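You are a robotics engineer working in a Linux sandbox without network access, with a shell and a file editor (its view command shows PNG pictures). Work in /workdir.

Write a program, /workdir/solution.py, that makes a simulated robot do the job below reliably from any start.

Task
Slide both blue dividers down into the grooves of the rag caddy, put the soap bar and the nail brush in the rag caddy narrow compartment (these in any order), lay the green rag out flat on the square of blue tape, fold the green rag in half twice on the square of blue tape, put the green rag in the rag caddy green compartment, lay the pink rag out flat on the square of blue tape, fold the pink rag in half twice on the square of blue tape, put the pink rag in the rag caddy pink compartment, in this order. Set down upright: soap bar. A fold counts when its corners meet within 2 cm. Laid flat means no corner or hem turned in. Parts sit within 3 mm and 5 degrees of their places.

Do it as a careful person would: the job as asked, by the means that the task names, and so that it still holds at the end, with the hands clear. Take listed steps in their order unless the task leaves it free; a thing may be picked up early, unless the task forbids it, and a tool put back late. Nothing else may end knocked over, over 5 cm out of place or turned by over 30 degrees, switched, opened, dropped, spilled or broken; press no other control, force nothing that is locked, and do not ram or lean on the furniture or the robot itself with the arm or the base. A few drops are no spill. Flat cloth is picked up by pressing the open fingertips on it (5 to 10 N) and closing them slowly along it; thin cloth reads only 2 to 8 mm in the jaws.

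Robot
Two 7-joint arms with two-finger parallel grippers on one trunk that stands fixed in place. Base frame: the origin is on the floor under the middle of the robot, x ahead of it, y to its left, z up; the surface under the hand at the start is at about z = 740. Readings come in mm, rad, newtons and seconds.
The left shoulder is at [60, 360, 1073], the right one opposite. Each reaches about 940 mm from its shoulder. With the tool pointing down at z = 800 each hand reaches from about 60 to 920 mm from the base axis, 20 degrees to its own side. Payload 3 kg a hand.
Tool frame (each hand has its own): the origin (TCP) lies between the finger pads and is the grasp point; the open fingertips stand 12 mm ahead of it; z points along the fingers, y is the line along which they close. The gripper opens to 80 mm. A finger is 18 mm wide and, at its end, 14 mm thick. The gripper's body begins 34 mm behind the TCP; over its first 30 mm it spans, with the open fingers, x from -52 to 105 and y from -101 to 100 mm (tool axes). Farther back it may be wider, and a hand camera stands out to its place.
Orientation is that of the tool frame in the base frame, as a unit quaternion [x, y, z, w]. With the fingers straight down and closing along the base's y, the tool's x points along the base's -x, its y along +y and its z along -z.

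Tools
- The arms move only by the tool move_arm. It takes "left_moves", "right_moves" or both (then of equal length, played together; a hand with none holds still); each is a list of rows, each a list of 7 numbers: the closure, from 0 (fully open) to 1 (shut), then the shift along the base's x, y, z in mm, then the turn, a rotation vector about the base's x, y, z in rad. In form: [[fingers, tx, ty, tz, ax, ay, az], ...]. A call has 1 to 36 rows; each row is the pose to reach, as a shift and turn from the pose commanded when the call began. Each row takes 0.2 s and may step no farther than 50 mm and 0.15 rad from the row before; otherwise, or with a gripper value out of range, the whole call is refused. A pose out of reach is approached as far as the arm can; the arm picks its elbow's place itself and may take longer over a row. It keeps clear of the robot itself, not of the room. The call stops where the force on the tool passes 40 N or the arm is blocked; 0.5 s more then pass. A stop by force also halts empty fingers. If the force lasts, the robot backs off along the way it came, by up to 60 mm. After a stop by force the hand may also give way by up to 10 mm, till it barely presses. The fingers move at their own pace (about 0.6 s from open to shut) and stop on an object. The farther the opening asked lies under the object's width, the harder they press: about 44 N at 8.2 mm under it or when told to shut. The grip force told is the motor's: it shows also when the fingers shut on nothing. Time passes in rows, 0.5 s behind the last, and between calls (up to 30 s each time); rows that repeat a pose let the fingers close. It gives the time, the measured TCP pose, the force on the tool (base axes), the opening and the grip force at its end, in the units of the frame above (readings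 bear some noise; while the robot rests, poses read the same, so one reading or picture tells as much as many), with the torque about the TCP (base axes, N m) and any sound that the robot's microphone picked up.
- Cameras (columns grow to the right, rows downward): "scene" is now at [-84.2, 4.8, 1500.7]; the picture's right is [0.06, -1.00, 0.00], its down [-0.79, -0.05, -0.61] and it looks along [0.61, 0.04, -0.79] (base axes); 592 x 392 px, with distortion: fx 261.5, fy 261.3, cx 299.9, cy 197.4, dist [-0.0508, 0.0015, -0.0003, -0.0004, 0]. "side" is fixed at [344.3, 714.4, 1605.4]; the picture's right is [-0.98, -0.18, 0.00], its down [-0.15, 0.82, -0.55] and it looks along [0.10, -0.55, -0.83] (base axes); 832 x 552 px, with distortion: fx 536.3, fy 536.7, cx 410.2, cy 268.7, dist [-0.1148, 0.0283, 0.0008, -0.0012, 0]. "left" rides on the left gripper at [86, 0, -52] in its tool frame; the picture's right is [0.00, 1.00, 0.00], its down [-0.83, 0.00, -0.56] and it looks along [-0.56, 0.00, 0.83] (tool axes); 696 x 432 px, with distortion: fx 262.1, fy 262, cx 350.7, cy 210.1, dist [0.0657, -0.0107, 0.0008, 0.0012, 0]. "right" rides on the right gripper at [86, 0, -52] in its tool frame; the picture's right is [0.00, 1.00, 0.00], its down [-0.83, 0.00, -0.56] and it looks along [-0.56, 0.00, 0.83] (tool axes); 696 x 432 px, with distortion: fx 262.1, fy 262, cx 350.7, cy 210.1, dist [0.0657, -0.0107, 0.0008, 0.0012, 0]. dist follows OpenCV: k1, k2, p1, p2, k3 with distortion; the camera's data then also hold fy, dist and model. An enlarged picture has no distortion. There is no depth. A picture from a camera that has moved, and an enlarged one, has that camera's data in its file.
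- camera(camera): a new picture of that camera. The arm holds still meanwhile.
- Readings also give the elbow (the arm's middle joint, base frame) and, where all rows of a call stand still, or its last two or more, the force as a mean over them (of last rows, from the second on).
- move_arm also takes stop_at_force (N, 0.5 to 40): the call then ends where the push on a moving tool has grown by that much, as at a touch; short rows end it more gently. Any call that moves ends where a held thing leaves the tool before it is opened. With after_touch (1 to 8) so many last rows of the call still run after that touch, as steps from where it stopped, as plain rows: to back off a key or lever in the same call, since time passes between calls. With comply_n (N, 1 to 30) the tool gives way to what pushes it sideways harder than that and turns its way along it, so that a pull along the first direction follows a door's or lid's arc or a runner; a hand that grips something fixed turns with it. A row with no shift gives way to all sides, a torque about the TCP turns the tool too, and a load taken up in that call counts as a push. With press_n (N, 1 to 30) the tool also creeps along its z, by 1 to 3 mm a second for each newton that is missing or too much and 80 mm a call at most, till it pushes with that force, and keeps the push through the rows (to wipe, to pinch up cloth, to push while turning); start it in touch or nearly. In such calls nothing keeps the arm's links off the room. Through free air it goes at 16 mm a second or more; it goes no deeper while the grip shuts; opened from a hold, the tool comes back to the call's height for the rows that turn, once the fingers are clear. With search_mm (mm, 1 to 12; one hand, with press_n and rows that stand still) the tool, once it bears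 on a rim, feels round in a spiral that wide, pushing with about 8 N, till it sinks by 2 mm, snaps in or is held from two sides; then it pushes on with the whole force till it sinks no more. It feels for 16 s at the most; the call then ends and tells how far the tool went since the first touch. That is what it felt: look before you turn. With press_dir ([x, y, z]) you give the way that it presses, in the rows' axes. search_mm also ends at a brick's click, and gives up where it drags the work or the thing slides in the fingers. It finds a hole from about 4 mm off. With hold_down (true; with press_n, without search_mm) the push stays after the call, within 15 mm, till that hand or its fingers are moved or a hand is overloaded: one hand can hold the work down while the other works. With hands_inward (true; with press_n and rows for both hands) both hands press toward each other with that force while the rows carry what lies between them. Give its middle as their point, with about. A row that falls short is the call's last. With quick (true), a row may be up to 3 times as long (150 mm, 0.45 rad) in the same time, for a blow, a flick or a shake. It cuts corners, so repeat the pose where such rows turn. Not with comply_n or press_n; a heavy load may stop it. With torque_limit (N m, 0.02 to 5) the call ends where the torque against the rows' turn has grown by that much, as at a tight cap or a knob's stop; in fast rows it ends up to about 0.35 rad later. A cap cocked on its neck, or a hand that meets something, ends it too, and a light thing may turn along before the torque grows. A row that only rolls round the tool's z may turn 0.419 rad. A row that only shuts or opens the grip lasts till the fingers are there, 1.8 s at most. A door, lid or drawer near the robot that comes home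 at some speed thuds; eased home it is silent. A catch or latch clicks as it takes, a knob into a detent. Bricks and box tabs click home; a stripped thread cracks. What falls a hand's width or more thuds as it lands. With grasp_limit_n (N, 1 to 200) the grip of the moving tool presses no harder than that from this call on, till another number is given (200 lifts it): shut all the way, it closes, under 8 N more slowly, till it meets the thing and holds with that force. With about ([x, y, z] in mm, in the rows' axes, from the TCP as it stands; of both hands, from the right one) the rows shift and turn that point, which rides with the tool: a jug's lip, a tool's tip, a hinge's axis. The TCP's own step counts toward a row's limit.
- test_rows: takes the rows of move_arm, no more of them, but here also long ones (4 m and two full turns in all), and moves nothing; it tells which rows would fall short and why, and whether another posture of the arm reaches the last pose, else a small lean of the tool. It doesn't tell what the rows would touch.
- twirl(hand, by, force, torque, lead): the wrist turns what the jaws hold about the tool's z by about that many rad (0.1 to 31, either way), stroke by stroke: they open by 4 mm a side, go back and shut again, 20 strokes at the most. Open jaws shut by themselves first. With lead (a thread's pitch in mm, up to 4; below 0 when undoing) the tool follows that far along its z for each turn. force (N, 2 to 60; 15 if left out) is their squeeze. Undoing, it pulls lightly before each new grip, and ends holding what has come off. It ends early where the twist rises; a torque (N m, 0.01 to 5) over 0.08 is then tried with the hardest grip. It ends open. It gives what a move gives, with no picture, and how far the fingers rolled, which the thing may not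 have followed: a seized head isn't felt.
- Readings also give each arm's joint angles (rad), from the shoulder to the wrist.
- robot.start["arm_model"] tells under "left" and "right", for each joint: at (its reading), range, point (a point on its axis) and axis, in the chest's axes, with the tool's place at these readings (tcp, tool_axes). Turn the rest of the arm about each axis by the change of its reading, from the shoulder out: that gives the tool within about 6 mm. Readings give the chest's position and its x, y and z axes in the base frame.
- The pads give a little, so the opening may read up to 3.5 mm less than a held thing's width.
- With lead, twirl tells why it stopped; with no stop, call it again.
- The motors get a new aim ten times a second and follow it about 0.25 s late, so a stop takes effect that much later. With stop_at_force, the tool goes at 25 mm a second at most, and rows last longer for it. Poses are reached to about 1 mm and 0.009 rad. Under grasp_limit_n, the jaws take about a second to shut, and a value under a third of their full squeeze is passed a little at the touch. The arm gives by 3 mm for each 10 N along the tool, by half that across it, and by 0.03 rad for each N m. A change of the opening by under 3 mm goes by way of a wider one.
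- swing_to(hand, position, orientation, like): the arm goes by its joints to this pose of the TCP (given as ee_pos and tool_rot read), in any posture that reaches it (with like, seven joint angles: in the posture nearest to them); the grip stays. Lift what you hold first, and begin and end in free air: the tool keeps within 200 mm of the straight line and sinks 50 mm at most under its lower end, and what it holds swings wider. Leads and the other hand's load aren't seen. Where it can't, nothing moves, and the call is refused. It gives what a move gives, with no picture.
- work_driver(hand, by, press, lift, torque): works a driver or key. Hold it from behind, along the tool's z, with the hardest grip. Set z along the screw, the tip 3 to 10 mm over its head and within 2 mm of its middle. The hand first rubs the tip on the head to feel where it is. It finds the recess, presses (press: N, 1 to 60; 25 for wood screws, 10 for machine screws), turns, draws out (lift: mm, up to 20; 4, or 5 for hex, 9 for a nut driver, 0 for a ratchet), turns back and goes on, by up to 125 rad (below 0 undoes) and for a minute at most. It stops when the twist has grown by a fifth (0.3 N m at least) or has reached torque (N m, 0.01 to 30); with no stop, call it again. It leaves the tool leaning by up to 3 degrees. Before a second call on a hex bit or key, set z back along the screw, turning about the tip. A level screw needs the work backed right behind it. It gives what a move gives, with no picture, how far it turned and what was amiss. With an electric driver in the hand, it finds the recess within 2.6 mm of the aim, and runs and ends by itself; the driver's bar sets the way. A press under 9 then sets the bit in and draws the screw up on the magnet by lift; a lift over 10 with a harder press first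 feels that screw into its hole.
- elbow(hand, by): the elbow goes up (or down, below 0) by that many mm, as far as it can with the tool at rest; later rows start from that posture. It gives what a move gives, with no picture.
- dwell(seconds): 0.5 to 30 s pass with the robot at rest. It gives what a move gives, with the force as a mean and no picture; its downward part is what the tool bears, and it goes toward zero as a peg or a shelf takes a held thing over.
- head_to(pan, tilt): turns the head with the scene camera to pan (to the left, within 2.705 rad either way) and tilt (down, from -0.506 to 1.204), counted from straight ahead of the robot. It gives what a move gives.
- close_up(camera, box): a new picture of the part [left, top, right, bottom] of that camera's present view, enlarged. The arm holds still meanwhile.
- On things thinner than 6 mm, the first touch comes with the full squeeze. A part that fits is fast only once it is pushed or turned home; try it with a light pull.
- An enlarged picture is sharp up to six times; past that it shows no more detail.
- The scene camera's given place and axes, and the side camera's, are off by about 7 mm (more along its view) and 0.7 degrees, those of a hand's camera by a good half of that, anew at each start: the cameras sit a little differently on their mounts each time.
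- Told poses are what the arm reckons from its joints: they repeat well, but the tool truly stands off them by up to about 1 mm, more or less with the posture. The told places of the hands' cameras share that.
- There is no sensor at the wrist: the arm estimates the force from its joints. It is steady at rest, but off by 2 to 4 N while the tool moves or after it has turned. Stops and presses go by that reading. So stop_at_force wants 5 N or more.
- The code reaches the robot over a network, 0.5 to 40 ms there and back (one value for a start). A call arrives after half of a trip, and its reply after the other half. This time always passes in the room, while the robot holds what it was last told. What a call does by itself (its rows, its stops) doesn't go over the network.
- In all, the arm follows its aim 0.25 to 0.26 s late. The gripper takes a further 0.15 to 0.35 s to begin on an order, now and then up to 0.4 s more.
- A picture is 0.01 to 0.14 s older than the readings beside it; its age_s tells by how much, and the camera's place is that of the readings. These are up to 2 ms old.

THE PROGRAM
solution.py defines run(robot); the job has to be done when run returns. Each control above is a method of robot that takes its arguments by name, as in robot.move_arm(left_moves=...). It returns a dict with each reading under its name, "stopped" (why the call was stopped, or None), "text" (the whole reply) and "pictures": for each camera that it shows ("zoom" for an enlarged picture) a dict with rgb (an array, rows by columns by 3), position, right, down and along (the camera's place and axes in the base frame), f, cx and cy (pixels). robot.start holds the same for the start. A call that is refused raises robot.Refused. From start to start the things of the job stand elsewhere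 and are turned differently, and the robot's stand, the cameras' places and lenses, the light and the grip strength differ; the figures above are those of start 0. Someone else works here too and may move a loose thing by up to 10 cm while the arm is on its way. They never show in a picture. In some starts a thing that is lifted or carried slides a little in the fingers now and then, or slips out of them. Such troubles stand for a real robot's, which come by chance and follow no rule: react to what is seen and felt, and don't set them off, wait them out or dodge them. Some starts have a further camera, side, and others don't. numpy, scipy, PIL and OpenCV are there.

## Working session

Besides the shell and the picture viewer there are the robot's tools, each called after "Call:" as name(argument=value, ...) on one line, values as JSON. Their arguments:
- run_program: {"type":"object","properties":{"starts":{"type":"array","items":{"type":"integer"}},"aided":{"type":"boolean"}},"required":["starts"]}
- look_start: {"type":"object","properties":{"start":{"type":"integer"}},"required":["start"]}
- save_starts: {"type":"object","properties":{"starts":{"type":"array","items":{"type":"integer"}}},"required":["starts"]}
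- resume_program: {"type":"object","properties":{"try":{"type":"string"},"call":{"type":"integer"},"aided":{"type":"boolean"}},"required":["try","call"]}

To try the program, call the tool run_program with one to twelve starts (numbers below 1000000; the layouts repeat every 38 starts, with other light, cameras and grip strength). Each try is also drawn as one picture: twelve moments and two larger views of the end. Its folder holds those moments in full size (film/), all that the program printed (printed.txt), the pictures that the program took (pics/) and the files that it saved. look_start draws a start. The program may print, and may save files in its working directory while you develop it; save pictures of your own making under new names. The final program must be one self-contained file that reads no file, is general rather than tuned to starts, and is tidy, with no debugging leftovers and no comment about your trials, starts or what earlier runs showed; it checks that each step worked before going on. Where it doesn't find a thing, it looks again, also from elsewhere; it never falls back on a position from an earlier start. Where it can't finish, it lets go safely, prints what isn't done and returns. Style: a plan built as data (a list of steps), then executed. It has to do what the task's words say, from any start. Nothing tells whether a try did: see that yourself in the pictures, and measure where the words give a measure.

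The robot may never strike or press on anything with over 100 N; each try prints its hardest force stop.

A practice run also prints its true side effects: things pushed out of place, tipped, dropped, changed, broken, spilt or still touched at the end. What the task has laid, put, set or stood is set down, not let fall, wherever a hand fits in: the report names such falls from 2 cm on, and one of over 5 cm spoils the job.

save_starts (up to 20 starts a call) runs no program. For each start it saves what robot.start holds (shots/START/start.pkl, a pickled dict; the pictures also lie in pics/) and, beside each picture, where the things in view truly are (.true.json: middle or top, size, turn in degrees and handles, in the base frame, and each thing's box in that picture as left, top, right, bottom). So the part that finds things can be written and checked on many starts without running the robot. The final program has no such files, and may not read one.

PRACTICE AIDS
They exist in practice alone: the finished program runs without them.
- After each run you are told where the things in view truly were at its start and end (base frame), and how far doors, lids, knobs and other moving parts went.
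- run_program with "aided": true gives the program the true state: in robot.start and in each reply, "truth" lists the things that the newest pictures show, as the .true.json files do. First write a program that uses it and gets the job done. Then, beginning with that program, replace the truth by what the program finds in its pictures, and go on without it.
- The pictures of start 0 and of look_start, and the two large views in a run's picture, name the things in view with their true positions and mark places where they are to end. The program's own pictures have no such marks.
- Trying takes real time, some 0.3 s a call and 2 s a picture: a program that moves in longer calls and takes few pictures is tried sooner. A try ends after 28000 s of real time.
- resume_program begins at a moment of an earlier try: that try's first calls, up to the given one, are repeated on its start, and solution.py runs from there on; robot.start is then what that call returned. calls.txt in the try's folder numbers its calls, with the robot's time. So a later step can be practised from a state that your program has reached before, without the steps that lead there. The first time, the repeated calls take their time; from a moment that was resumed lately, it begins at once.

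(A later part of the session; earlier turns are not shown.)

```bash
cd /workdir/dev; cat p7_a_see.py p7_b_hang.py
```

```text
# ---------------------------------------------------------------- a rag on the table

RAG = 266.0


class Outline:
    """A rag seen from above: its edge as points 2 mm apart, counterclockwise, and the places that it covers."""

    def __init__(self, top, mask):
        self.top = top  #D
        contour = max(cv2.findContours(mask.astype(np.uint8), cv2.RETR_EXTERNAL, cv2.CHAIN_APPROX_NONE)[0], key=len)
        edge = top.world(ndimage.gaussian_filter1d(contour[:, 0, ::-1].astype(float), 1.0, axis=0, mode="wrap"))
        if cv2.contourArea(edge.astype(np.float32), True) < 0:
            edge = edge[::-1]
        edge = np.r_[edge, edge[:1]]
        walked = np.r_[0, np.cumsum(np.linalg.norm(np.diff(edge, axis=0), axis=1))]
        self.edge = np.stack([np.interp(np.arange(0, walked[-1], 2.0), walked, edge[:, k]) for k in (0, 1)], -1)
        self.body = top.grid[mask]
        self.area = len(self.body) * top.step ** 2
        self.centre = self.body.mean(axis=0)
        self.hull = cv2.convexHull(self.edge.astype(np.float32))[:, 0].astype(float)

    def stretch(self, first, last):
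        return self.edge.take(np.arange(first, last + 1), axis=0, mode="wrap")

    def bends(self, arm):
        """How far the edge turns to the left at each point, between the points arm mm before and after it."""
        ahead = np.roll(self.edge, -int(arm / 2), axis=0) - self.edge
        behind = self.edge - np.roll(self.edge, int(arm / 2), axis=0)
        return wrap(np.arctan2(ahead[:, 1], ahead[:, 0]) - np.arctan2(behind[:, 1], behind[:, 0]))

    def tips(self, least):
        bends = self.bends(20)
        return np.nonzero((bends > least) & (bends >= ndimage.maximum_filter1d(bends, 21, mode="wrap")))[0]

    def clean_corners(self):
        """The rag's own corners where they lie open: square, with straight sides and not cut short."""
        corners = []
        for index in self.tips(1.0):
            sides = [self.stretch(index - 19, index - 5), self.stretch(index + 5, index + 19)]
            ways = [unit(side[-5:].mean(axis=0) - side[:5].mean(axis=0)) for side in sides]
            bend = wrap(bearing(ways[1]) - bearing(ways[0]))
            if abs(bend - QUARTER) > 0.4:
                continue
            normals = np.array([left_of(way) for way in ways])
            point = np.linalg.solve(normals, [side.mean(axis=0) @ n for side, n in zip(sides, normals)])
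            waviness = max(np.ptp(side @ n) for side, n in zip(sides, normals))
            cut = np.linalg.norm(self.stretch(index - 5, index + 5) - point, axis=1).min()
            if waviness < 5 and cut < 6:
                corners.append((index, point))
        return corners

    def clean_hems(self):
        """Pairs of clean corners with a whole hem between them; the rag lies to the left of the way from the first."""
        hems = []
        for (i, a), (j, b) in itertools.permutations(self.clean_corners(), 2):
            between = self.stretch(i, j + len(self.edge) * (j < i))
            if abs(norm(b - a) - RAG + 6) < 16 and np.abs((between - a) @ left_of(unit(b - a))).max() < 22:
                hems.append((a, b))
        return hems

    def extent(self, way):
        along = self.body @ way
        return np.percentile(along, 0.1), np.percentile(along, 99.9)


def rag_mask(job, top, colour):
    """The largest patch of the colour outside the caddy, together with the stains on it."""
    mask = top.mask(colour) & ~in_box(to_own(job.caddy.pose, top.grid), *np.add(CADDY_OUTER, 4))
    labels, count = ndimage.label(ndimage.binary_opening(mask))
    if not count:
        return mask & False
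    mask = labels == 1 + np.argmax(np.bincount(labels.ravel())[1:])
    on_tape = np.abs(np.abs(to_own(job.square, top.grid)).max(axis=-1) - (TAPE_OUTER + TAPE_INNER) / 2) < 14
    stained = (np.linalg.norm(top.tint[..., :2], axis=-1) > 0.22) & ~on_tape & ~top.mask("green") & ~top.mask("pink")
    stained &= ndimage.distance_transform_edt(~mask) * top.step < 14
    labels, _ = ndimage.label(ndimage.binary_closing(mask | ndimage.binary_opening(stained, iterations=2), iterations=2))
    return ndimage.binary_fill_holes(labels == np.bincount(labels[mask]).argmax())


def see_rag(job, colour):
    """The outline of a rag that lies on the table, from the scene camera."""
    rig = job.rig
    rig.park()
    low, high = job.bench()
    for pan in (None, None, -0.3, 0.35, 0.06):
        if pan is not None:
            rig.call("head_to", pan=pan, tilt=0.9)
            rig.look("scene")
        if colour not in job.rags:
            survey(job, job.caddy)
            top = TopView(rig.overview(low + (60, 0), high - (60, 150)), low - 30, high, TABLE + 10, 3.0)
            body = top.grid[rag_mask(job, top, colour)]
            if len(body) < 400:
                continue
            job.rags[colour] = body
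        near = job.rags.pop(colour)
        corners = near.min(axis=0) - 45, near.max(axis=0) + 45
        top = TopView(rig.overview(*corners), *corners, TABLE + 1.5, 1.0)
        mask = rag_mask(job, top, colour)
        if mask.sum() > 4000 and not (mask[[1, -2]].any() or mask[:, [1, -2]].any()):
            outline = Outline(top, mask)
            job.rags[colour] = outline.hull
            return outline
    raise Trouble(f"the {colour} rag is not in sight")


def pinch(rig, grips, gap, pitch=0.0, depth=0.0):
    """Presses the open fingertips on the cloth and closes them along it; grips gives each hand's place and yaw."""
    touch = TABLE + TIP * math.cos(pitch) + 9 * abs(math.sin(pitch)) - depth
    hover(rig, grips, touch + 16, gap, pitch)
    for deeper in (0.0, 1.5):
        rig.move({h: [Aim(at(xy, touch - deeper), yaw, pitch, 0, pace=6)] for h, (xy, yaw) in grips.items()}, rest=1)
        say(rig, 'pressed', *grips)  #D
        rig.move({h: [Aim(gap=0)] for h in grips})
        say(rig, 'pinched', *grips)  #D
        grips = {h: grip for h, grip in grips.items() if not holds_cloth(rig, h)}
        if not grips:
            return
        rig.move({h: [height(touch + 12, pace=12), Aim(gap=gap)] for h in grips})
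    raise Dropped


def hover(rig, grips, z, gap, pitch=0.0):
    """Brings the hands down over their places, each from its own side."""
    paths = {}
    for hand, (xy, yaw) in grips.items():
        aside = vec(0, SIGN[hand] * 90) - 50 * heading(yaw) if pitch else vec(0, 0)
        paths[hand] = [Aim(at(eased(hand, xy + aside), TABLE + 190), yaw, pitch, 0, gap),
                       Aim(at(eased(hand, xy, 295), TABLE + 75)), Aim(at(xy, z), pace=30)]
    rig.move(paths, rest=1)


def holds_cloth(rig, hand):
    return rig.gap[hand] < 1 and rig.width(hand) > 0.9


def carry(rig, paths, rest=0):
    """Moves hands that hold cloth."""
    holders = [hand for hand in paths if rig.gap[hand] < 1]
    if rig.move(paths, rest=rest) or not all(holds_cloth(rig, hand) for hand in holders):
        raise Dropped


def open_hands(rig, hands, gap):
    rig.move({h: [Aim(gap=gap)] for h in hands})
    rig.move({h: [height(rig.place(h)[2] + 30, pace=15)] for h in hands})


def set_down_cloth(job):
    """Lays down whatever cloth the hands still hold, and opens them."""
    rig = job.rig
    holders = [hand for hand in HANDS if holds_cloth(rig, hand)]
    if len(holders) == 1 and rig.place(holders[0])[2] > TABLE + 60:
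        hand = holders[0]
        rig.go(OTHER[hand], Aim(gap=60))
        rig.park(OTHER[hand])
        x, y = job.station()
        rig.go(hand, Aim((x + 200, y, TABLE + 330), facing(hand), 0, 0), Aim((x + 20, y, TABLE + 35), pace=30))
    elif holders:
        rig.move({h: [Aim((None, None, min(rig.place(h)[2], TABLE + 60)), pitch=0, roll=0, pace=30)] for h in holders})
    open_hands(rig, HANDS, 40)
    rig.park()


# ---------------------------------------------------------------- a hanging rag

HANG_Z = TABLE + 560
DIAGONAL = RAG * math.sqrt(2)


def hang_spot(holder):
    return vec(520, SIGN[holder] * 45, HANG_Z)


def watching(holder, level):
    """The free hand's aim at which its camera looks at the hanging rag from the given height."""
    free = OTHER[holder]
    return Aim(at(hang_spot(holder)[:2] + (0, SIGN[free] * 250), level + 61), facing(free), -1.2, 0, 80)


class Profile:
    """The hanging rag as the free hand sees it, drawn on an upright plane through the holding hand."""

    def __init__(self, rig, holder, colour):
        view = rig.look(OTHER[holder])
        state = rig.state(holder)
        self.pose, self.eye = state[[0, 1, 3]], view.place
        self.across = left_of(unit(state[:2] - view.place[:2]))
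        self.offsets, self.levels = np.arange(-170, 170, 1.0), state[2] + np.arange(-390, -90, 1.0)
        plane = np.dstack([np.broadcast_to(self.point(self.offsets), (len(self.levels), len(self.offsets), 2)),
                           np.broadcast_to(self.levels[:, None], (len(self.levels), len(self.offsets)))])
        self.rgb = view.sample(view.project(plane))
        tint = view.tint(cv2.GaussianBlur(self.rgb, (0, 0), 0.8))
        labels, _ = ndimage.label(ndimage.binary_closing(has_colour(tint, colour), iterations=2))
        under_hand = labels[-45:, 110:-110]
        if np.count_nonzero(under_hand) < 300:
            raise Dropped
        self.mask = labels == np.bincount(under_hand[under_hand > 0]).argmax()
        rows, columns = np.nonzero(self.mask)
        self.tip = at(self.point(self.offsets[columns[rows < rows[0] + 3]].mean()), self.levels[rows[0]])
        self.truth = _G['truth'].get(colour + ' rag')  #D

    def point(self, offsets):
        return self.pose[:2] + np.multiply.outer(offsets, self.across)

    def flatten(self, own):
        """Where places in the holding hand's frame show on the plane, as offset and height."""
        ways = to_world(self.pose, own) - self.eye
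        ahead = unit(self.pose[:2] - self.eye[:2])
        shown = self.eye + ways * (norm(self.pose[:2] - self.eye[:2]) / (ways[..., :2] @ ahead))[..., None]
        return np.stack([(shown[..., :2] - self.pose[:2]) @ self.across, shown[..., 2]], -1)

    def tip_miss(self, own):
        return vec((self.tip[:2] - self.pose[:2]) @ self.across, self.tip[2]) - self.flatten(own)


def scan(rig, holder, colour):
    """Turns the hanging rag before the free hand's camera. Gives its profiles and its lowest tip's own place."""
    free = OTHER[holder]
    rig.go(free, watching(holder, HANG_Z - 320), rest=1)
    level = Profile(rig, holder, colour).tip[2] + 35
    yaw = rig.state(holder)[3]
    step = math.copysign(0.52, middle_yaw(holder, hang_spot(holder)) - yaw)
    profiles = []
    for k in range(6):
        carry(rig, {holder: [Aim(hang_spot(holder), yaw + k * step, rows=8, gentle=True)],
                    free: [watching(holder, level)]}, rest=2)
        profiles.append(Profile(rig, holder, colour))
    fit = optimize.least_squares(lambda own: np.concatenate([p.tip_miss(own) for p in profiles]),
                                 vec(0, 0, level - 35), loss="soft_l1", f_scale=3.0)
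    dbg_scan(profiles, fit, colour)  #D
    return profiles, fit.x


def section(profiles, tip, above):
    """The places that the rag's level cut, so far above its tip, covers in all profiles."""
    steps = np.arange(-90, 90.1, 1.5)
    cells = np.array([tip + (x, y, above) for x in steps for y in steps])
    outside = np.zeros(len(cells))
    for profile in profiles:
        miss = np.clip(profile.tip_miss(tip), -12, 12)
        shown = profile.flatten(cells) + miss
        row = np.clip(int(profile.flatten(tip + (0, 0, above))[1] + miss[1] - profile.levels[0]), 0, len(profile.levels) - 1)
        runs, _ = ndimage.label(profile.mask[row])
        if runs.any():
            nearest = np.argmin(np.where(runs > 0, np.abs(profile.offsets - profile.flatten(tip)[0] - miss[0]), np.inf))
            run = profile.offsets[runs == runs[nearest]]
            outside = np.maximum(outside, np.maximum(run[0] - shown[:, 0], shown[:, 0] - run[-1]))
    return cells[outside <= outside.min() + 1.5, :2]


def hems_of(cut):
    """The two ends of a cut through the hanging corner, each with the way in which the cloth runs out there."""
    hull = cv2.convexHull(cut.astype(np.float32))[:, 0].astype(float)
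    a, b = max(itertools.product(hull, hull), key=lambda pair: norm(pair[0] - pair[1]))
    bulge = (hull - a) @ left_of(unit(b - a))
    spine = (a + b) / 2 + left_of(unit(b - a)) * (bulge.max() + bulge.min())
    return [(end, unit(end - spine)) for end in (a, b)]


def take_hanging(rig, holder, colour, tip, bites, gap, pitch):
    """The free hand takes the rag at one of the bites, each an own place and the own way from which to come."""
    free, spot = OTHER[holder], hang_spot(holder)
    now = rig.state(holder)[3]
    choices = [(easy_yaw(holder, spot, SIGN[free] * QUARTER - bearing(way), 2 * math.pi), own) for own, way in bites]
    yaw, own = max(choices, key=lambda c: 30 * min(wrist_room(holder, spot, c[0]), 0.4) - abs(c[0] - now))
    yaw += np.sign(now - yaw) * max(0.25 - wrist_room(holder, spot, yaw), 0)
    carry(rig, {holder: [Aim(spot, yaw, rows=12, gentle=True)]}, rest=6)
    profile = Profile(rig, holder, colour)
    miss = np.clip(profile.tip_miss(tip), -10, 10)
    goal = to_world(profile.pose, own) + at(miss[0] * profile.across, miss[1])
    back = attitude(facing(free), pitch, 0)[:, 2]
    rig.go(free, Aim(goal - 85 * back, facing(free), pitch, 0, gap), rest=1)
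    rig.go(free, Aim(goal, pace=15), rest=1)
    before = rig.look(free)  #D
    rig.go(free, Aim(gap=0))
    dbg_took(rig, free, colour, before, profile, goal, miss)  #D
    if holds_cloth(rig, free):
        return True
    rig.go(free, Aim(gap=gap))
    rig.go(free, Aim(goal - 120 * back, pace=25))
    return False


def hand_over(rig, holder):
    """Both hands hold the rag; the lower one rises to be the holder, while the other brings its end down and lets go."""
    taker = OTHER[holder]
    length = norm(rig.place(holder) - rig.place(taker))
    top, side = hang_spot(taker), vec(0, SIGN[taker], 0)
    middle = vec(top[0], 0, HANG_Z - length / 2)
    half = min(max(0.4 * length, 85), length / 2 - 8)
    carry(rig, {holder: [Aim(middle - 0.7 * half * side + (0, 0, 0.7 * half), facing(holder), -0.3, 0, pace=30),
                         Aim(middle - half * side, pitch=-0.7, pace=30),
                         Aim(top - 35 * side - (0, 0, length - 25), pitch=-1.5, pace=30)],
                taker: [Aim(middle + 0.7 * half * side - (0, 0, 0.7 * half), pitch=-1.2, pace=30),
                        Aim(middle + half * side, pitch=-0.7, pace=30), Aim(top, pitch=0, pace=30)]})
    rig.go(holder, Aim(gap=80))
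    rig.go(holder, Aim(rig.place(holder) - 60 * side - (0, 0, 30), pace=20), watching(taker, HANG_Z - 320))
    rig.call("dwell", seconds=5)
    return taker


def pick_up(job, outline, attempt):
    """Takes the rag near one of its tips and lets it hang. Returns the hand that holds it."""
    rig = job.rig
    low, high = job.bench()
    others = [p for p in job.rags.values() if p is not outline.hull] + [job.caddy.footprint(), job.board.footprint()]
    choices = []
    for index, hand in itertools.product(range(0, len(outline.edge), 4), HANDS):
        tip = outline.edge[index]
        inward = unit(outline.body[np.linalg.norm(outline.body - tip, axis=1) < 45].mean(axis=0) - tip)
        xy = tip + (22 + 12 * (attempt % 3)) * inward
        yaw = easy_yaw(hand, xy, bearing(inward))
        fingers = to_world(np.r_[xy, yaw], rectangle(14, 45))
        room = min([xy[1] - low[1] - 110, high[0] - xy[0] - 80] + [clearance(fingers, other) for other in others])
        strain = max(NEAREST - reach_of(hand, xy), reach_of(hand, xy) - FARTHEST, 0)
        merit = norm(tip - outline.centre) + 30 * outline.bends(20)[index] + 3 * min(room, 5) - 3 * strain
        choices.append((merit - 0.05 * reach_of(hand, xy), hand, xy, yaw))
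    _, hand, xy, yaw = max(choices, key=lambda choice: choice[0])
    dbg_top(outline.top, 'pick ' + hand, [outline.edge], [xy])  #D
    pinch(rig, {hand: (xy, yaw)}, 50)
    spot = hang_spot(hand)
    carry(rig, {hand: [Aim(at(eased(hand, xy, 295), TABLE + 75), pace=25), Aim(at(eased(hand, xy), TABLE + 240))]})
    carry(rig, {hand: [Aim(spot, middle_yaw(hand, spot) + math.copysign(1.3, yaw - middle_yaw(hand, spot)), gentle=True)]},
          rest=10)
    return hand


def spread_and_lay(job, holder):
    """Draws the rag out level between the hands and lays it down away from the robot."""
    rig = job.rig
    taker = OTHER[holder]
    half = norm(rig.place(holder) - rig.place(taker)) / 2
    middle, side = vec(500, job.station()[1] + 10, HANG_Z - 190), vec(0, SIGN[taker], 0)
    slant = 0.66 * half * (side - (0, 0, 1))
    carry(rig, {holder: [Aim(middle - slant, pace=30), Aim(middle - (half - 2) * side, pace=30)],
                taker: [Aim(middle + slant, pitch=-0.9, pace=30), Aim(middle + (half - 2) * side, pitch=0, pace=30)]},
          rest=4)
    dbg_side(rig, middle)  #D
    lay(rig, 700, 1, 225, TABLE + 24)
    open_hands(rig, HANDS, 36)


def open_in_air(job, outline, colour, attempt):
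    """Hangs the rag by a corner, takes a hem near the opposite one and lays it with two clean corners showing."""
    rig = job.rig
    holder, changes = pick_up(job, outline, attempt), 0
    for _ in range(6):
        profiles, tip = scan(rig, holder, colour)
        if HANG_Z - tip[2] > DIAGONAL - 42 - 15 * changes:
            ends = hems_of(section(profiles, tip, 56))
            bites = [(at(end - 14 * way, tip[2] + 56), way) for end, way in ends]
            if take_hanging(rig, holder, colour, tip, bites, 44, -1.57):
                spread_and_lay(job, holder)
                return
        else:
            cut = section(profiles, tip, 17)
            way = unit(np.subtract(*[end for end, _ in hems_of(section(profiles, tip, 30))]))
            bites = [(at(cut.mean(axis=0), tip[2] + 17), side * way) for side in (-1, 1)]
            if take_hanging(rig, holder, colour, tip, bites, 64, -1.85):
                holder, changes = hand_over(rig, holder), changes + 1
    raise Dropped
```

```bash
cd /workdir/dev; cat p7_c_flat.py p7_d_fold.py; echo ------; cat plan_cloth.py plan_rigid.py p9_plan.py p9_run.py; cat dbg.py
```

```text
# ---------------------------------------------------------------- laying a rag out flat


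def lay(rig, end, sense, hang, z):
    """Lays the cloth that hangs between the hands down along x, the hands leading in the given sense up to end."""
    ramp = ((-hang - 74, hang + 12, 48), (-hang + 36, hang - 38, 35), (-14, 35, 35), (0, z - TABLE, 8))
    paths = {h: [Aim((end + sense * dx, None, TABLE + dz), pace=pace) for dx, dz, pace in ramp] for h in HANDS}
    carry(rig, {h: [Aim((end + sense * ramp[0][0], None, TABLE + hang + 35), gentle=True)] for h in HANDS}, rest=2)
    carry(rig, paths)


def hem_grips(hem, sense):
    """Where the hands pinch a hem's corners so that the rag trails them when they lay it in the given sense."""
    a, b = hem
    along = unit(b - a)
    spots = [a + 17 * along + 24 * left_of(along), b - 17 * along + 24 * left_of(along)][::-sense]
    slant = wrap(bearing(spots[0] - spots[1]) - QUARTER)
    return {hand: (xy, facing(hand) + slant) for hand, xy in zip(HANDS, spots)}, slant


def relay(job, hems):
    """Lifts the rag by the corners of a hem and lays it on the square, or first away from the robot. False if it cannot."""
    rig = job.rig
    choices = []
    for hem, sense in itertools.product(hems, (-1, 1)):
        grips, slant = hem_grips(hem, sense)
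        if abs(slant) < 1.75 and all(reaches(h, xy, 272, STRETCHED) and wrist_room(h, xy, yaw) > 0.2
                                     for h, (xy, yaw) in grips.items()):
            choices.append((abs(slant) + 2 * sense, sense, grips))
    if not choices:
        return False
    _, sense, grips = min(choices, key=lambda choice: choice[0])
    log('relay sense', sense, {h: (g[0], round(g[1], 2)) for h, g in grips.items()})  #D
    pinch(rig, grips, 30)
    left, right = (grips[hand][0] for hand in HANDS)
    half, slant = norm(left - right) / 2, wrap(bearing(left - right) - QUARTER)
    x, y = job.station()
    start, goal = np.r_[(left + right) / 2, slant], vec(x + 130 if sense < 0 else 470, y, 0)
    shares = ((0.0, 50, 20), (0.25, 150, 35), (0.5, 240, 40), (0.75, 295, 40), (1.0, 305, 40))
    poses = [(start + share * (goal - start), dz, pace) for share, dz, pace in shares]
    carry(rig, {h: [Aim(at(to_world(p, vec(0, SIGN[h] * half)), TABLE + dz), facing(h) + p[2], pace=pace)
                    for p, dz, pace in poses] for h in HANDS}, rest=3)
    dbg_side(rig, at(goal, TABLE + 305))  #D
    lay(rig, x - RAG / 2 + 24 if sense < 0 else 720, sense, RAG - 16, TOUCH)
    open_hands(rig, HANDS, 32)
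    return True


def spread_corners(job, outline):
    """The four corners, counterclockwise from the near left one, if they lie open and straight on the square."""
    corners = np.array([point for _, point in outline.clean_corners()])
    if len(corners) != 4 or outline.area < 0.92 * RAG ** 2:
        return None
    corners = np.roll(corners, -np.argmax((corners - outline.centre) @ (-1, 1)), axis=0)
    slant = wrap(bearing(corners[0] + corners[3] - corners[1] - corners[2]) - QUARTER)
    return corners if abs(slant) < 0.2 and np.abs(to_own(job.square, corners)).max() < TAPE_OUTER else None


def diagonals_of(corners):
    """The ends of the diagonals, the left one first; the shorter diagonal comes first."""
    return sorted([corners[[0, 2]], corners[[3, 1]]], key=lambda ends: norm(ends[0] - ends[1]))


def smooth(rig, corners):
    """Draws out the ends of the rag's shorter diagonal, which takes out skew and ridges."""
    ends = dict(zip(HANDS, diagonals_of(corners)[0]))
    diagonal = ends["left"] - ends["right"]
    way, pull = unit(diagonal), np.clip((DIAGONAL - norm(diagonal)) / 2 + 1, 3, 14)
    spots = {h: ends[h] - SIGN[h] * 24 * way for h in HANDS}
    hover(rig, {h: (spots[h], facing(h)) for h in HANDS}, TOUCH + 16, 6)
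    rig.move({h: [Aim(at(spots[h], TOUCH), pace=8)] for h in HANDS}, rest=1)
    rig.move({h: [Aim(at(spots[h] + SIGN[h] * pull * way, TOUCH), pace=3)] for h in HANDS}, rest=1)
    rig.move({h: [height(TOUCH + 25, pace=15)] for h in HANDS})


def lay_flat(job, colour):
    """Works on the rag till it lies flat and square on the tape. Returns its corners."""
    pulls = 0
    for attempt in range(_G.get("tries", 24)):
        outline = see_rag(job, colour)
        corners, hems = spread_corners(job, outline), outline.clean_hems()
        dbg_outline(outline, colour, corners, hems)  #D
        if corners is not None:
            short, long = (norm(a - b) for a, b in diagonals_of(corners))
            log('diagonals', round(short, 1), round(long, 1))  #D
            whole = len(hems) == 4 and outline.area > 0.955 * RAG ** 2
            if whole and short > DIAGONAL - 7 - 2 * pulls and long - short < 5 + pulls:
                return corners
            if pulls < 4:
                smooth(job.rig, corners)
                pulls += 1
                continue
        pulls = 0
        try:
            if not relay(job, hems):
                open_in_air(job, outline, colour, attempt)
            job.rags[colour] = job.work_area()
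        except Dropped:
            log('DROPPED', job.rig.width('left'), job.rig.width('right'))  #D
            set_down_cloth(job)
            del job.rags[colour]
    raise Trouble(f"the {colour} rag does not come to lie flat")


# ---------------------------------------------------------------- folding a rag and stowing it

HALF = RAG / 2


def seen_by_hand(job, hand, colour, centre, span, z):
    """The outline of the rag, or of as much of it as a hand's camera shows, taken at the height z."""
    top = TopView(job.rig.look(hand), centre - span, centre + span, TABLE + z, 0.7)
    mask = rag_mask(job, top, colour)
    if mask.sum() < 8000:
        raise Dropped
    return Outline(top, mask)


def side_grips(corners):
    """Where the hands pinch a flat rag in the middle of its left and right hems."""
    ends = {"left": (corners[0] + corners[3]) / 2, "right": (corners[1] + corners[2]) / 2}
    across = unit(ends["left"] - ends["right"])
    return {h: (ends[h] - SIGN[h] * 18 * across, facing(h) + wrap(bearing(across) - QUARTER)) for h in HANDS}


def fold_once(job, colour, corners):
    """Lifts the flat rag along its middle line and lays it down doubled, with its hems away from the robot."""
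    rig = job.rig
    rig.move({h: [Aim(at(eased(h, xy), TABLE + 190), yaw, 0, 0, 30)] for h, (xy, yaw) in side_grips(corners).items()}, rest=1)
    for hand, pair in zip(HANDS, ((0, 3), (1, 2))):
        found = [p for _, p in seen_by_hand(job, hand, colour, corners.mean(axis=0), 190, 1.5).clean_corners()]
        for k in pair:
            nearest = min(found, key=lambda p: norm(p - corners[k]), default=corners[k] + 20)
            if norm(nearest - corners[k]) > 12:
                raise Dropped
            dbg_corner(colour, corners[k], nearest)  #D
            corners[k] = nearest
    grips = side_grips(corners)
    half = norm(grips["left"][0] - grips["right"][0]) / 2
    pinch(rig, grips, 30)
    x, y = max(job.square[0], 440), job.station()[1]
    carry(rig, {h: [height(TABLE + 60, pace=25), height(TABLE + 155, pace=40),
                    Aim((x + 160, y + SIGN[h] * half, TABLE + 150), facing(h))] for h in HANDS})
    ramp = ((160, 132, 48), (60, 85, 30), (-45, 32, 30), (-55, 25, 10))
    carry(rig, {h: [Aim((x + dx, None, TABLE + dz), pace=pace) for dx, dz, pace in ramp] for h in HANDS})
    rig.move({h: [Aim(gap=20)] for h in HANDS})
    rig.move({h: [Aim((x - 75, None, TABLE + 50), pace=15), height(TABLE + 120)] for h in HANDS})
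    job.rags[colour] = rectangle(HALF / 2 + 20, HALF, (x, y))


def hem_of_strip(job, colour):
    """The middle of the doubled rag's far edge and that edge's slant, as a pose."""
    outline = see_rag(job, colour)
    far = outline.edge[(outline.edge[:, 0] > outline.centre[0] + 25) & (np.abs(outline.edge[:, 1] - outline.centre[1]) < 105)]
    slant = -math.atan(np.polyfit(far[:, 1], far[:, 0], 1)[0])
    pose = np.r_[far.mean(axis=0), slant]
    own = to_own(pose, outline.body)
    sides = np.percentile(own[(own[:, 0] > -45) & (own[:, 0] < -5), 1], (1, 99))
    dbg_strip(outline, colour, pose, own, sides)  #D
    return np.r_[to_world(pose, vec(0, sides.mean())), slant]


def fold_again(job, colour, hem):
    """Lifts the doubled rag along its short middle line and lays it down in four layers, with the fold to the left."""
    rig = job.rig
    insets = {"left": -108.0, "right": -20.0}
    yaws = {"left": 0.0, "right": math.pi}
    pinch(rig, {h: (to_world(hem, vec(insets[h], 0)), yaws[h] + hem[2]) for h in HANDS}, 56, -0.38, 2.0)
    y = job.square[1]
    carry(rig, {h: [height(TABLE + 60, pace=25), height(TABLE + 148, pace=35),
                    Aim((hem[0] + insets[h], y - 130, None), yaws[h], roll=-SIGN[h] * 0.5, pace=30)] for h in HANDS}, rest=2)
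    ramp = ((-130, 134, 0.5), (20, 102, 0.5), (80, 70, 0.45), (110, 32, 0.1))
    carry(rig, {h: [Aim((None, y + dy, TABLE + dz), roll=-SIGN[h] * roll, pace=25) for dy, dz, roll in ramp] for h in HANDS})
    rig.move({h: [Aim(gap=24)] for h in HANDS})
    rig.move({h: [height(TABLE + 80, roll=0, pace=20),
                  Aim((hem[0] + insets[h] - SIGN[h] * 44, y + 90 + SIGN[h] * 150, TABLE + 190))] for h in HANDS})
    job.rags[colour] = rectangle(HALF / 2, HALF / 2, (hem[0] - 64, y + 52))


def see_pack(job, colour):
    """The twice folded rag from straight above."""
    rig = job.rig
    centre = see_rag(job, colour).centre
    rig.travel("left", centre + (50, 0), TABLE + 150, 0.0, -0.38, gap=80)
    outline = seen_by_hand(job, "left", colour, centre, 120, 8)
    dbg_pack(outline, colour)  #D
    return outline


def stow(job, colour, pack):
    """Takes the folded rag at its fold, draws it over the caddy's wall and lets it down in its compartment."""
    rig, caddy = job.rig, job.caddy
    locate(job, caddy, "left")
    grip = vec(np.mean(pack.extent(vec(1, 0))), pack.extent(vec(0, 1))[1] + 2.5)
    rig.travel("left", grip, TABLE + 35, 0.0, 0.0, -0.06, 41)
    rig.go("left", height(TOUCH + 1, pace=6), rest=1)
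    rig.go("left", Aim(gap=0))
    say(rig, 'pack pinched', 'left')  #D
    middle = caddy.spot((0, MATS[colour]))

    def ease(way):
        yaw = easy_yaw("left", middle, bearing(way) - QUARTER, 2 * math.pi)
        spots = [middle - 135 * way, middle + 60 * way]
        return min(min(200 * wrist_room("left", xy, yaw), reach_of("left", xy) - 300, 820 - reach_of("left", xy), 90)
                   for xy in spots) - 10 * abs(yaw), yaw, way

    _, yaw, way = max((ease(side * heading(caddy.pose[2])) for side in (-1, 1)), key=lambda choice: choice[0])
    start = middle - 135 * way
    carry(rig, {"left": [Aim((None, grip[1] - 30, TABLE + 80), roll=0, pace=25), Aim((None, grip[1] - 60, TABLE + 165), pace=30),
                         height(TABLE + 205), Aim(at(start, TABLE + 205), yaw, gentle=True), height(TABLE + 155, pace=25)]}, rest=2)
    ramp = ((-110, 145), (-40, 105), (20, 85), (58, 60), (60, 32))
    carry(rig, {"left": [Aim(at(middle + s * way, TABLE + dz), pace=20) for s, dz in ramp]})
    rig.go("left", Aim(at(middle + 54 * way, TABLE + 32), gap=18))
    rig.go("left", height(TABLE + 90, pace=25), height(TABLE + 160, gap=80), rest=1)
    keep([rig.look('left')], 'stowed'); dbg_spread('STOWED', colour, caddy.pose, (0, MATS[colour]))  #D
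    del job.rags[colour]


def fold(job, colour, corners):
    fold_once(job, colour, corners)
    fold_again(job, colour, hem_of_strip(job, colour))
    return see_pack(job, colour)
------


def quick_clear(job):
    survey(job, job.caddy, job.board)
    for colour in MATS: see_rag(job, colour)
    place_caddy(job)
    board = job.board
    shift(job, board, lambda: board.pose, lambda pose, margin: clearance(board.footprint(pose), job.work_area()) >= margin)


def one_rag(job, colour):
    for _ in range(2):
        try:
            corners = lay_flat(job, colour); dbg_state(job); log('FLAT')
            stow(job, colour, fold(job, colour, corners))
            return
        except Dropped:
            log('DROPPED in fold'); set_down_cloth(job)


PLAN = [("square", find_square), ("clear", quick_clear), ("green", lambda job: one_rag(job, 'green')), ("pink", lambda job: one_rag(job, 'pink'))]
_G['tries'] = 12


def both_rags(job):
    for colour in MATS:
        see_rag(job, colour)


PLAN = [
    ("find the square of tape", find_square),
    ("find the caddy and the board", lambda job: survey(job, job.caddy, job.board)),
    ("find the rags", both_rags),
    ("slide the caddy clear of the square", place_caddy),
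    ("bring the board within reach", fetch_board),
    ("measure the caddy", learn_caddy),
    ("first divider", lambda job: install(job, job.dividers[0], seat_divider, GROOVES[0])),
    ("second divider", lambda job: install(job, job.dividers[1], seat_divider, GROOVES[1])),
    ("brush", lambda job: install(job, job.brush, stand_brush, -22.0)),
    ("soap", lambda job: install(job, job.soap, stand_soap, 33.0)),
    ("slide the board clear of the square", clear_board),
    ("put the board and the caddy back", put_back),
]
_G['drops'] = True


PLAN = [
    ("find the square of tape", find_square),
    ("find the caddy and the board", lambda job: survey(job, job.caddy, job.board)),
    ("slide the caddy clear of the square", place_caddy),
    ("bring the board within reach", fetch_board),
    ("measure the caddy", learn_caddy),
    ("slide the first divider into its grooves", lambda job: fit_divider(job, 0)),
    ("slide the second divider into its grooves", lambda job: fit_divider(job, 1)),
    ("put the nail brush in", lambda job: stand_in_caddy(job, job.brush, -22.0)),
    ("put the soap bar in", lambda job: stand_in_caddy(job, job.soap, 33.0)),
    ("slide the board clear of the square", clear_board),
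    ("put the board and the caddy back", put_back),
]


def run(robot):
    dbg_truth(robot.start)  #D
    job = Job(robot)
    _G['job'] = job  #D
    for title, step in PLAN:
        log('=====', title); dbg_state(job)  #D
        try:
            step(job)
        except Trouble as trouble:
            log('TROUBLE', trouble); print('TROUBLE', title, trouble); break  #D
        except Exception:  #D
            import traceback; log(traceback.format_exc()); print('CRASH', title); break  #D
    job.rig.park()
    job.rig.look('scene'); log('done')  #D


import time, pickle
_log = open('log.txt', 'w')
_arms = open('arms.txt', 'w')
_G = {'n': 0, 'truth': {}, 'clock': 0, 'calls': 0}
np.set_printoptions(precision=1, suppress=True, linewidth=200)
def log(*a):
    print(f"{_G['clock']:.0f}s c{_G['calls']}", *a, file=_log, flush=True)
def dbg_reply(rig, control, reply):
    _G['calls'] += 1
    _G['clock'] = reply.get('clock', _G['clock'])
    if reply.get('stopped'): log('   STOP', reply['stopped'][8:75])
    extra = [l for l in reply['text'].split('\n') if control == 'move_arm' and not l.startswith(('clock', 'left_', 'right_', 'chest', 'head', 'left joints', 'right joints', 'stopped', 'hardest', 'stops so'))]
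    if extra: log('   TEXT', ' | '.join(extra)[:220])
    dbg_truth(reply)
    if control in ('move_arm', 'elbow', 'swing_to'):
        print(_G['calls'], control, *[f"{h[0]} {rig.place(h).round().astype(int).tolist()} e{np.round(reply[h + '_elbow']).astype(int).tolist()} s{rig.arms[h].elbow(rig.joints(h))[1]:.0f} q{rig.joints(h).round(2).tolist()}" for h in HANDS], file=_arms, flush=True)
def dbg_truth(reply):
    if reply.get('truth'):
        _G['truth'].pop('dividers', None) if any(t['name'] == 'divider' for t in reply['truth']) else None
        for t in reply['truth']:
            if t['name'] == 'divider': _G['truth'].setdefault('dividers', []).append(t)
            else: _G['truth'][t['name']] = t
def tpose(name):
    t = _G['truth'].get(name)
    return vec(*(t.get('centre') or t['top'])[:2], math.radians(t['yaw'])) if t else None
def dbg_pose(tag, name, *poses):
    t = tpose(name)
    log(tag, name, _G.get('fit'), *[np.r_[p[:2], math.degrees(p[2])] if t is None else np.r_[p[:2] - t[:2], math.degrees(wrap(p[2] - t[2]))] for p in poses])
def dbg_box(tag, name, placed):
    ts = _G['truth'].get('dividers', []) if name == 'divider' else [_G['truth'][name]] if name in _G['truth'] else []
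    t = min(ts, key=lambda t: norm(t['centre'] - placed[:3, 3])) if ts else None
    log(tag, name, _G.get('fit'), placed[:3, 3], 'tilt', round(math.degrees(math.acos(min(1, placed[2, 2]))), 1), *(['err', placed[:3, 3] - t['centre'], 'true tilt', t['tilt']] if t else []))
def say(rig, tag, *hands):
    log(tag, *[f"| {h[0]} p{rig.place(h)} y{math.degrees(rig.state(h)[3]):.1f} F{rig.force(h)} w{rig.width(h)}" for h in hands or HANDS])
def true_rag(colour):
    t = _G['truth'].get(colour + ' rag')
    if not t: return None
    c = np.array(t['own_corners'])
    log('      TRUE', colour, c.astype(int).tolist(), 'sides', np.round(np.linalg.norm(c - np.roll(c, -1, 0), axis=1)).astype(int).tolist(), 'open', t['lies_open'], 'top', t['top_z'])
    return c
def dbg_top(top, tag, lines=(), dots=(), colour=None):
    im = np.ascontiguousarray(np.clip(top.rgb * top.seen[..., None], 0, 255).astype(np.uint8)[::-1, ::-1, ::-1])
    def px(P):
        c = top.cells(np.array(P)); return np.rint(np.stack([top.seen.shape[1] - 1 - c[..., 1], top.seen.shape[0] - 1 - c[..., 0]], -1)).astype(np.int32)
    for l in lines: cv2.polylines(im, [px(l)], True, (255, 255, 255), 1)
    for d in dots: cv2.circle(im, tuple(px(d).tolist()), 4, (0, 0, 255), -1)
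    t = _G['truth'].get(str(colour) + ' rag')
    for i, c in enumerate(t['own_corners'] if t else []):
        cv2.circle(im, tuple(px(c).tolist()), 3, (0, 0, 0), 1); cv2.putText(im, str(i), tuple((px(c) + 4).tolist()), 0, 0.45, (0, 0, 0))
    _G['n'] += 1
    cv2.putText(im, f"{_G['n']} {tag}", (4, im.shape[0] - 6), 0, 0.6, (0, 255, 255), 2)
    cv2.imwrite(f"d{_G['n']:02d}_{tag.split()[0]}.jpg", im)
def keep(views, tag, **more):
    out = [dict(rgb=v.rgb.astype(np.uint8), camera=v.camera, view=dict(position=v.place, right=v.axes[0], down=v.axes[1], along=v.axes[2], f=v.focal[0], fy=v.focal[1], cx=v.centre[0], cy=v.centre[1], dist=v.dist), wood=v.wood, truth=dict(_G['truth']), **more) for v in views]
    _G['n'] += 1
    pickle.dump(out, open(f"k{_G['n']:02d}_{tag}.pkl", 'wb'))
def dbg_state(job):
    rig = job.rig
    st = dict(fix={k: v.tolist() for k, v in rig.fix.items()}, wood={k: v.tolist() for k, v in rig.wood.items()}, gap=rig.gap,
              square=None if job.square is None else job.square.tolist(), things=[(None if t.pose is None else t.pose.tolist(), None if t.home is None else t.home.tolist()) for t in (job.caddy, job.board)])
    _G.setdefault('states', {})[_G['calls']] = st
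    pickle.dump(_G['states'], open('states.pkl', 'wb'))
def dbg_name(tag, ext='jpg'):
    _G['n'] += 1
    return f"d{_G['n']:02d}_{tag}.{ext}"
def dbg_outline(o, colour, corners, hems):
    c = true_rag(colour)
    cc = [p for _, p in o.clean_corners()]
    err = [] if c is None else [np.round(min((p - k[:2] for k in c), key=norm)).astype(int).tolist() for p in cc]
    log(f'OUTLINE area {o.area / RAG ** 2:.3f} corners {len(cc)} err {err} hems {len(hems)} flat {corners is not None}')
    dbg_top(o.top, f'outline {o.area / RAG ** 2:.2f} h{len(hems)}', [], cc, colour)
    pickle.dump(dict(rgb=o.top.rgb.astype(np.uint8), tint=o.top.tint.astype(np.float16), low=o.top.low, truth=c, colour=colour), open(f"d{_G['n']:02d}_top.pkl", 'wb'))
def dbg_scan(profiles, fit, colour):
    tr = []
    for p in profiles:
        if p.truth:
            k = np.array(p.truth['own_corners']); tr.append(to_own(p.pose, k[np.argmin(k[:, 2])]))
    log('SCAN length', round(HANG_Z - fit.x[2]), 'tip', fit.x, 'miss', np.abs(fit.fun).max().round(1), *(['true', np.mean(tr, 0), np.ptp(tr, axis=0), 'corner drops', np.sort(HANG_Z - k[:, 2]).astype(int)] if tr else []))
    ims = []
    for p in profiles:
        im = np.ascontiguousarray(np.clip(p.rgb, 0, 255).astype(np.uint8)[::-1, :, ::-1])
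        cv2.drawContours(im, cv2.findContours(p.mask[::-1].astype(np.uint8), cv2.RETR_EXTERNAL, cv2.CHAIN_APPROX_NONE)[0], -1, (255, 255, 255), 1)
        ims.append(im[:, 70:-70])
    im = np.zeros((300, 200, 3), np.uint8)
    for dz, col in ((56, (0, 0, 200)), (36, (0, 160, 0)), (17, (255, 80, 0))):
        for c in section(profiles, fit.x, dz): cv2.circle(im, (int(100 + c[0]), int(150 - c[1])), 1, col, -1)
    for e, w in hems_of(section(profiles, fit.x, 56)): cv2.line(im, (int(100 + e[0]), int(150 - e[1])), (int(100 + e[0] + 20 * w[0]), int(150 - e[1] - 20 * w[1])), (255, 255, 255))
    cv2.circle(im, (100, 150), 2, (0, 255, 255), -1); cv2.circle(im, (int(100 + fit.x[0]), int(150 - fit.x[1])), 2, (255, 255, 255), -1)
    name = dbg_name('scan'); cv2.imwrite(name, np.hstack(ims + [im]))
    pickle.dump([{k: (v.astype(np.uint8) if k == 'rgb' else v) for k, v in p.__dict__.items()} for p in profiles], open(name[:-3] + 'pkl', 'wb'))
def dbg_took(rig, free, colour, before, profile, goal, miss):
    after = rig.look(free); t = _G['truth'].get(colour + ' rag')
    log('TOOK', free, 'w', rig.width(free), 'miss', miss, 'off', rig.place(free) - goal, 'corners at', np.sort(np.linalg.norm(np.array(t['own_corners']) - rig.place(free), axis=1)).astype(int) if t else '')
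    ims = [cv2.resize(v.rgb[::-1, 150:-150, ::-1].astype(np.uint8), (275, 300)) for v in (before, after)]
    cv2.imwrite(dbg_name('took'), np.hstack([np.ascontiguousarray(np.clip(profile.rgb, 0, 255).astype(np.uint8)[::-1, 70:-70, ::-1])] + ims))
def dbg_side(rig, middle):
    v = rig.zoom('scene', box_corners(vec(10, 200, 160), middle - (0, 0, 130)))
    cv2.imwrite(dbg_name('spread'), v.rgb[..., ::-1].astype(np.uint8))
def dbg_corner(colour, before, after):
    t = _G['truth'].get(colour + ' rag')
    if t: log('   corner err scene', *[min((p - np.array(k[:2]) for k in t['own_corners']), key=norm) for p in (before, after)])
def dbg_spread(tag, colour, pose=None, own=(0, 0)):
    t = _G['truth'].get(colour + ' rag')
    if not t: return
    c = np.array(t['own_corners']); c = c if pose is None else to_own(pose, c) - (*own, TABLE)
    c = c[np.argsort(c[:, 2])]
    log(tag, colour, 'spread', np.linalg.norm(c[:, None] - c[None], axis=2).max().round(1), c.round().astype(int).tolist(), 'top', t['top_z'], 'open', t['lies_open'])
def dbg_strip(o, colour, pose, own, sides):
    t = _G['truth'].get(colour + ' rag')
    if t:
        c = to_own(pose, np.array(t['own_corners'])) - (0, sides.mean(), TABLE); c = c[np.lexsort((c[:, 2], c[:, 1] > 0))]
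        log('FOLD1 miss', c[1] - c[0], c[3] - c[2], 'corners', c.round().astype(int).tolist(), 'top', t['top_z'])
    log('   strip slant', round(pose[2], 3), 'x', np.percentile(own[:, 0], (0.5, 99.5)), 'y', np.ptp(sides).round(1), 'area', round(o.area / RAG ** 2, 3))
    dbg_top(o.top, 'strip', [], [], colour)
    pickle.dump(dict(rgb=o.top.rgb.astype(np.uint8), tint=o.top.tint.astype(np.float16), low=o.top.low, step=o.top.step, truth=t, colour=colour), open(f"d{_G['n']:02d}_strip.pkl", 'wb'))
def dbg_pack(o, colour):
    ex, ey = o.extent(vec(1, 0)), o.extent(vec(0, 1))
    dbg_spread('FOLD2', colour, vec(ex[1], ey[0], 0))
    log('   pack', np.ptp(ex).round(1), np.ptp(ey).round(1), 'area', round(o.area / RAG ** 2, 3))
    dbg_top(o.top, 'pack', [], [], colour)
    pickle.dump(dict(rgb=o.top.rgb.astype(np.uint8), tint=o.top.tint.astype(np.float16), low=o.top.low, step=o.top.step, truth=_G['truth'].get(colour + ' rag'), colour=colour), open(f"d{_G['n']:02d}_pack.pkl", 'wb'))
def dbg_drop(job, hold):
    if not _G.get('drops'): return
    rng = _G.setdefault('rng', np.random.default_rng(int(abs(job.rig.robot.start['left_ee_pos'][0] * 10))))
    _G.setdefault('which', [job.dividers[rng.integers(2)], (job.brush, job.soap)[rng.integers(2)]])
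    part = hold.part
    if part not in _G['which']: return
    _G['which'].remove(part)
    hold.lift()
    own = (0, GROOVES[job.dividers.index(part)]) if part.half is DIVIDER else (0, NARROW)
    goal = part.standing(job.caddy.pose, own, 0 if part.half is DIVIDER else QUARTER)
    share = rng.choice([0.0, 0.3, 0.5, 0.8, 1.0])
    here = job.rig.state('left'); there = hold.aim(goal, 72).after(here)
    s = here + share * (there - here)
    hold.go(Aim(s[:3], s[3], rng.uniform(-0.3, 0.3), rng.uniform(-0.25, 0.25)))
    job.rig.go('left', Aim(gap=60), rest=2)
    log('DELIBERATE', part.name, share)
    raise Dropped
def dbg_found(part, placed, strength, sights):
    ts = _G['truth'].get('dividers', []) if part.name == 'divider' else [_G['truth'][part.name]] if part.name in _G['truth'] else []
    t = min(ts, key=lambda t: norm(t['centre'] - placed[:3, 3])) if ts else None
    long = placed[:3, int(np.argmax(part.half))]
    log('FOUND', part.name, round(strength, 2), placed[:3, 3], 'up', placed[2, :3].round(2).tolist(), 'yaw', round(math.degrees(bearing(long))), *(['err', placed[:3, 3] - t['centre'], 'true yaw', t['yaw'], 'tilt', t['tilt']] if t else []))
    ims = []
    for view, picture in sights:
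        im = np.ascontiguousarray(view.rgb[..., ::-1].astype(np.uint8)); c = np.rint(view.project(carried(placed, box_corners(part.half)))).astype(int)
        for i, j in itertools.combinations(range(8), 2):
            if i ^ j in (1, 2, 4): cv2.line(im, tuple(c[i].tolist()), tuple(c[j].tolist()), (0, 0, 255), 1)
        ims.append(im[:, 100:-100])
    cv2.imwrite(dbg_name('found'), np.vstack([np.hstack(ims[:2]), np.hstack(ims[2:])]))
    keep([v for v, _ in sights], 'found', part=part.name, caddy=_G['job'].caddy.pose, board=_G['job'].board.pose, square=_G['job'].square)
```

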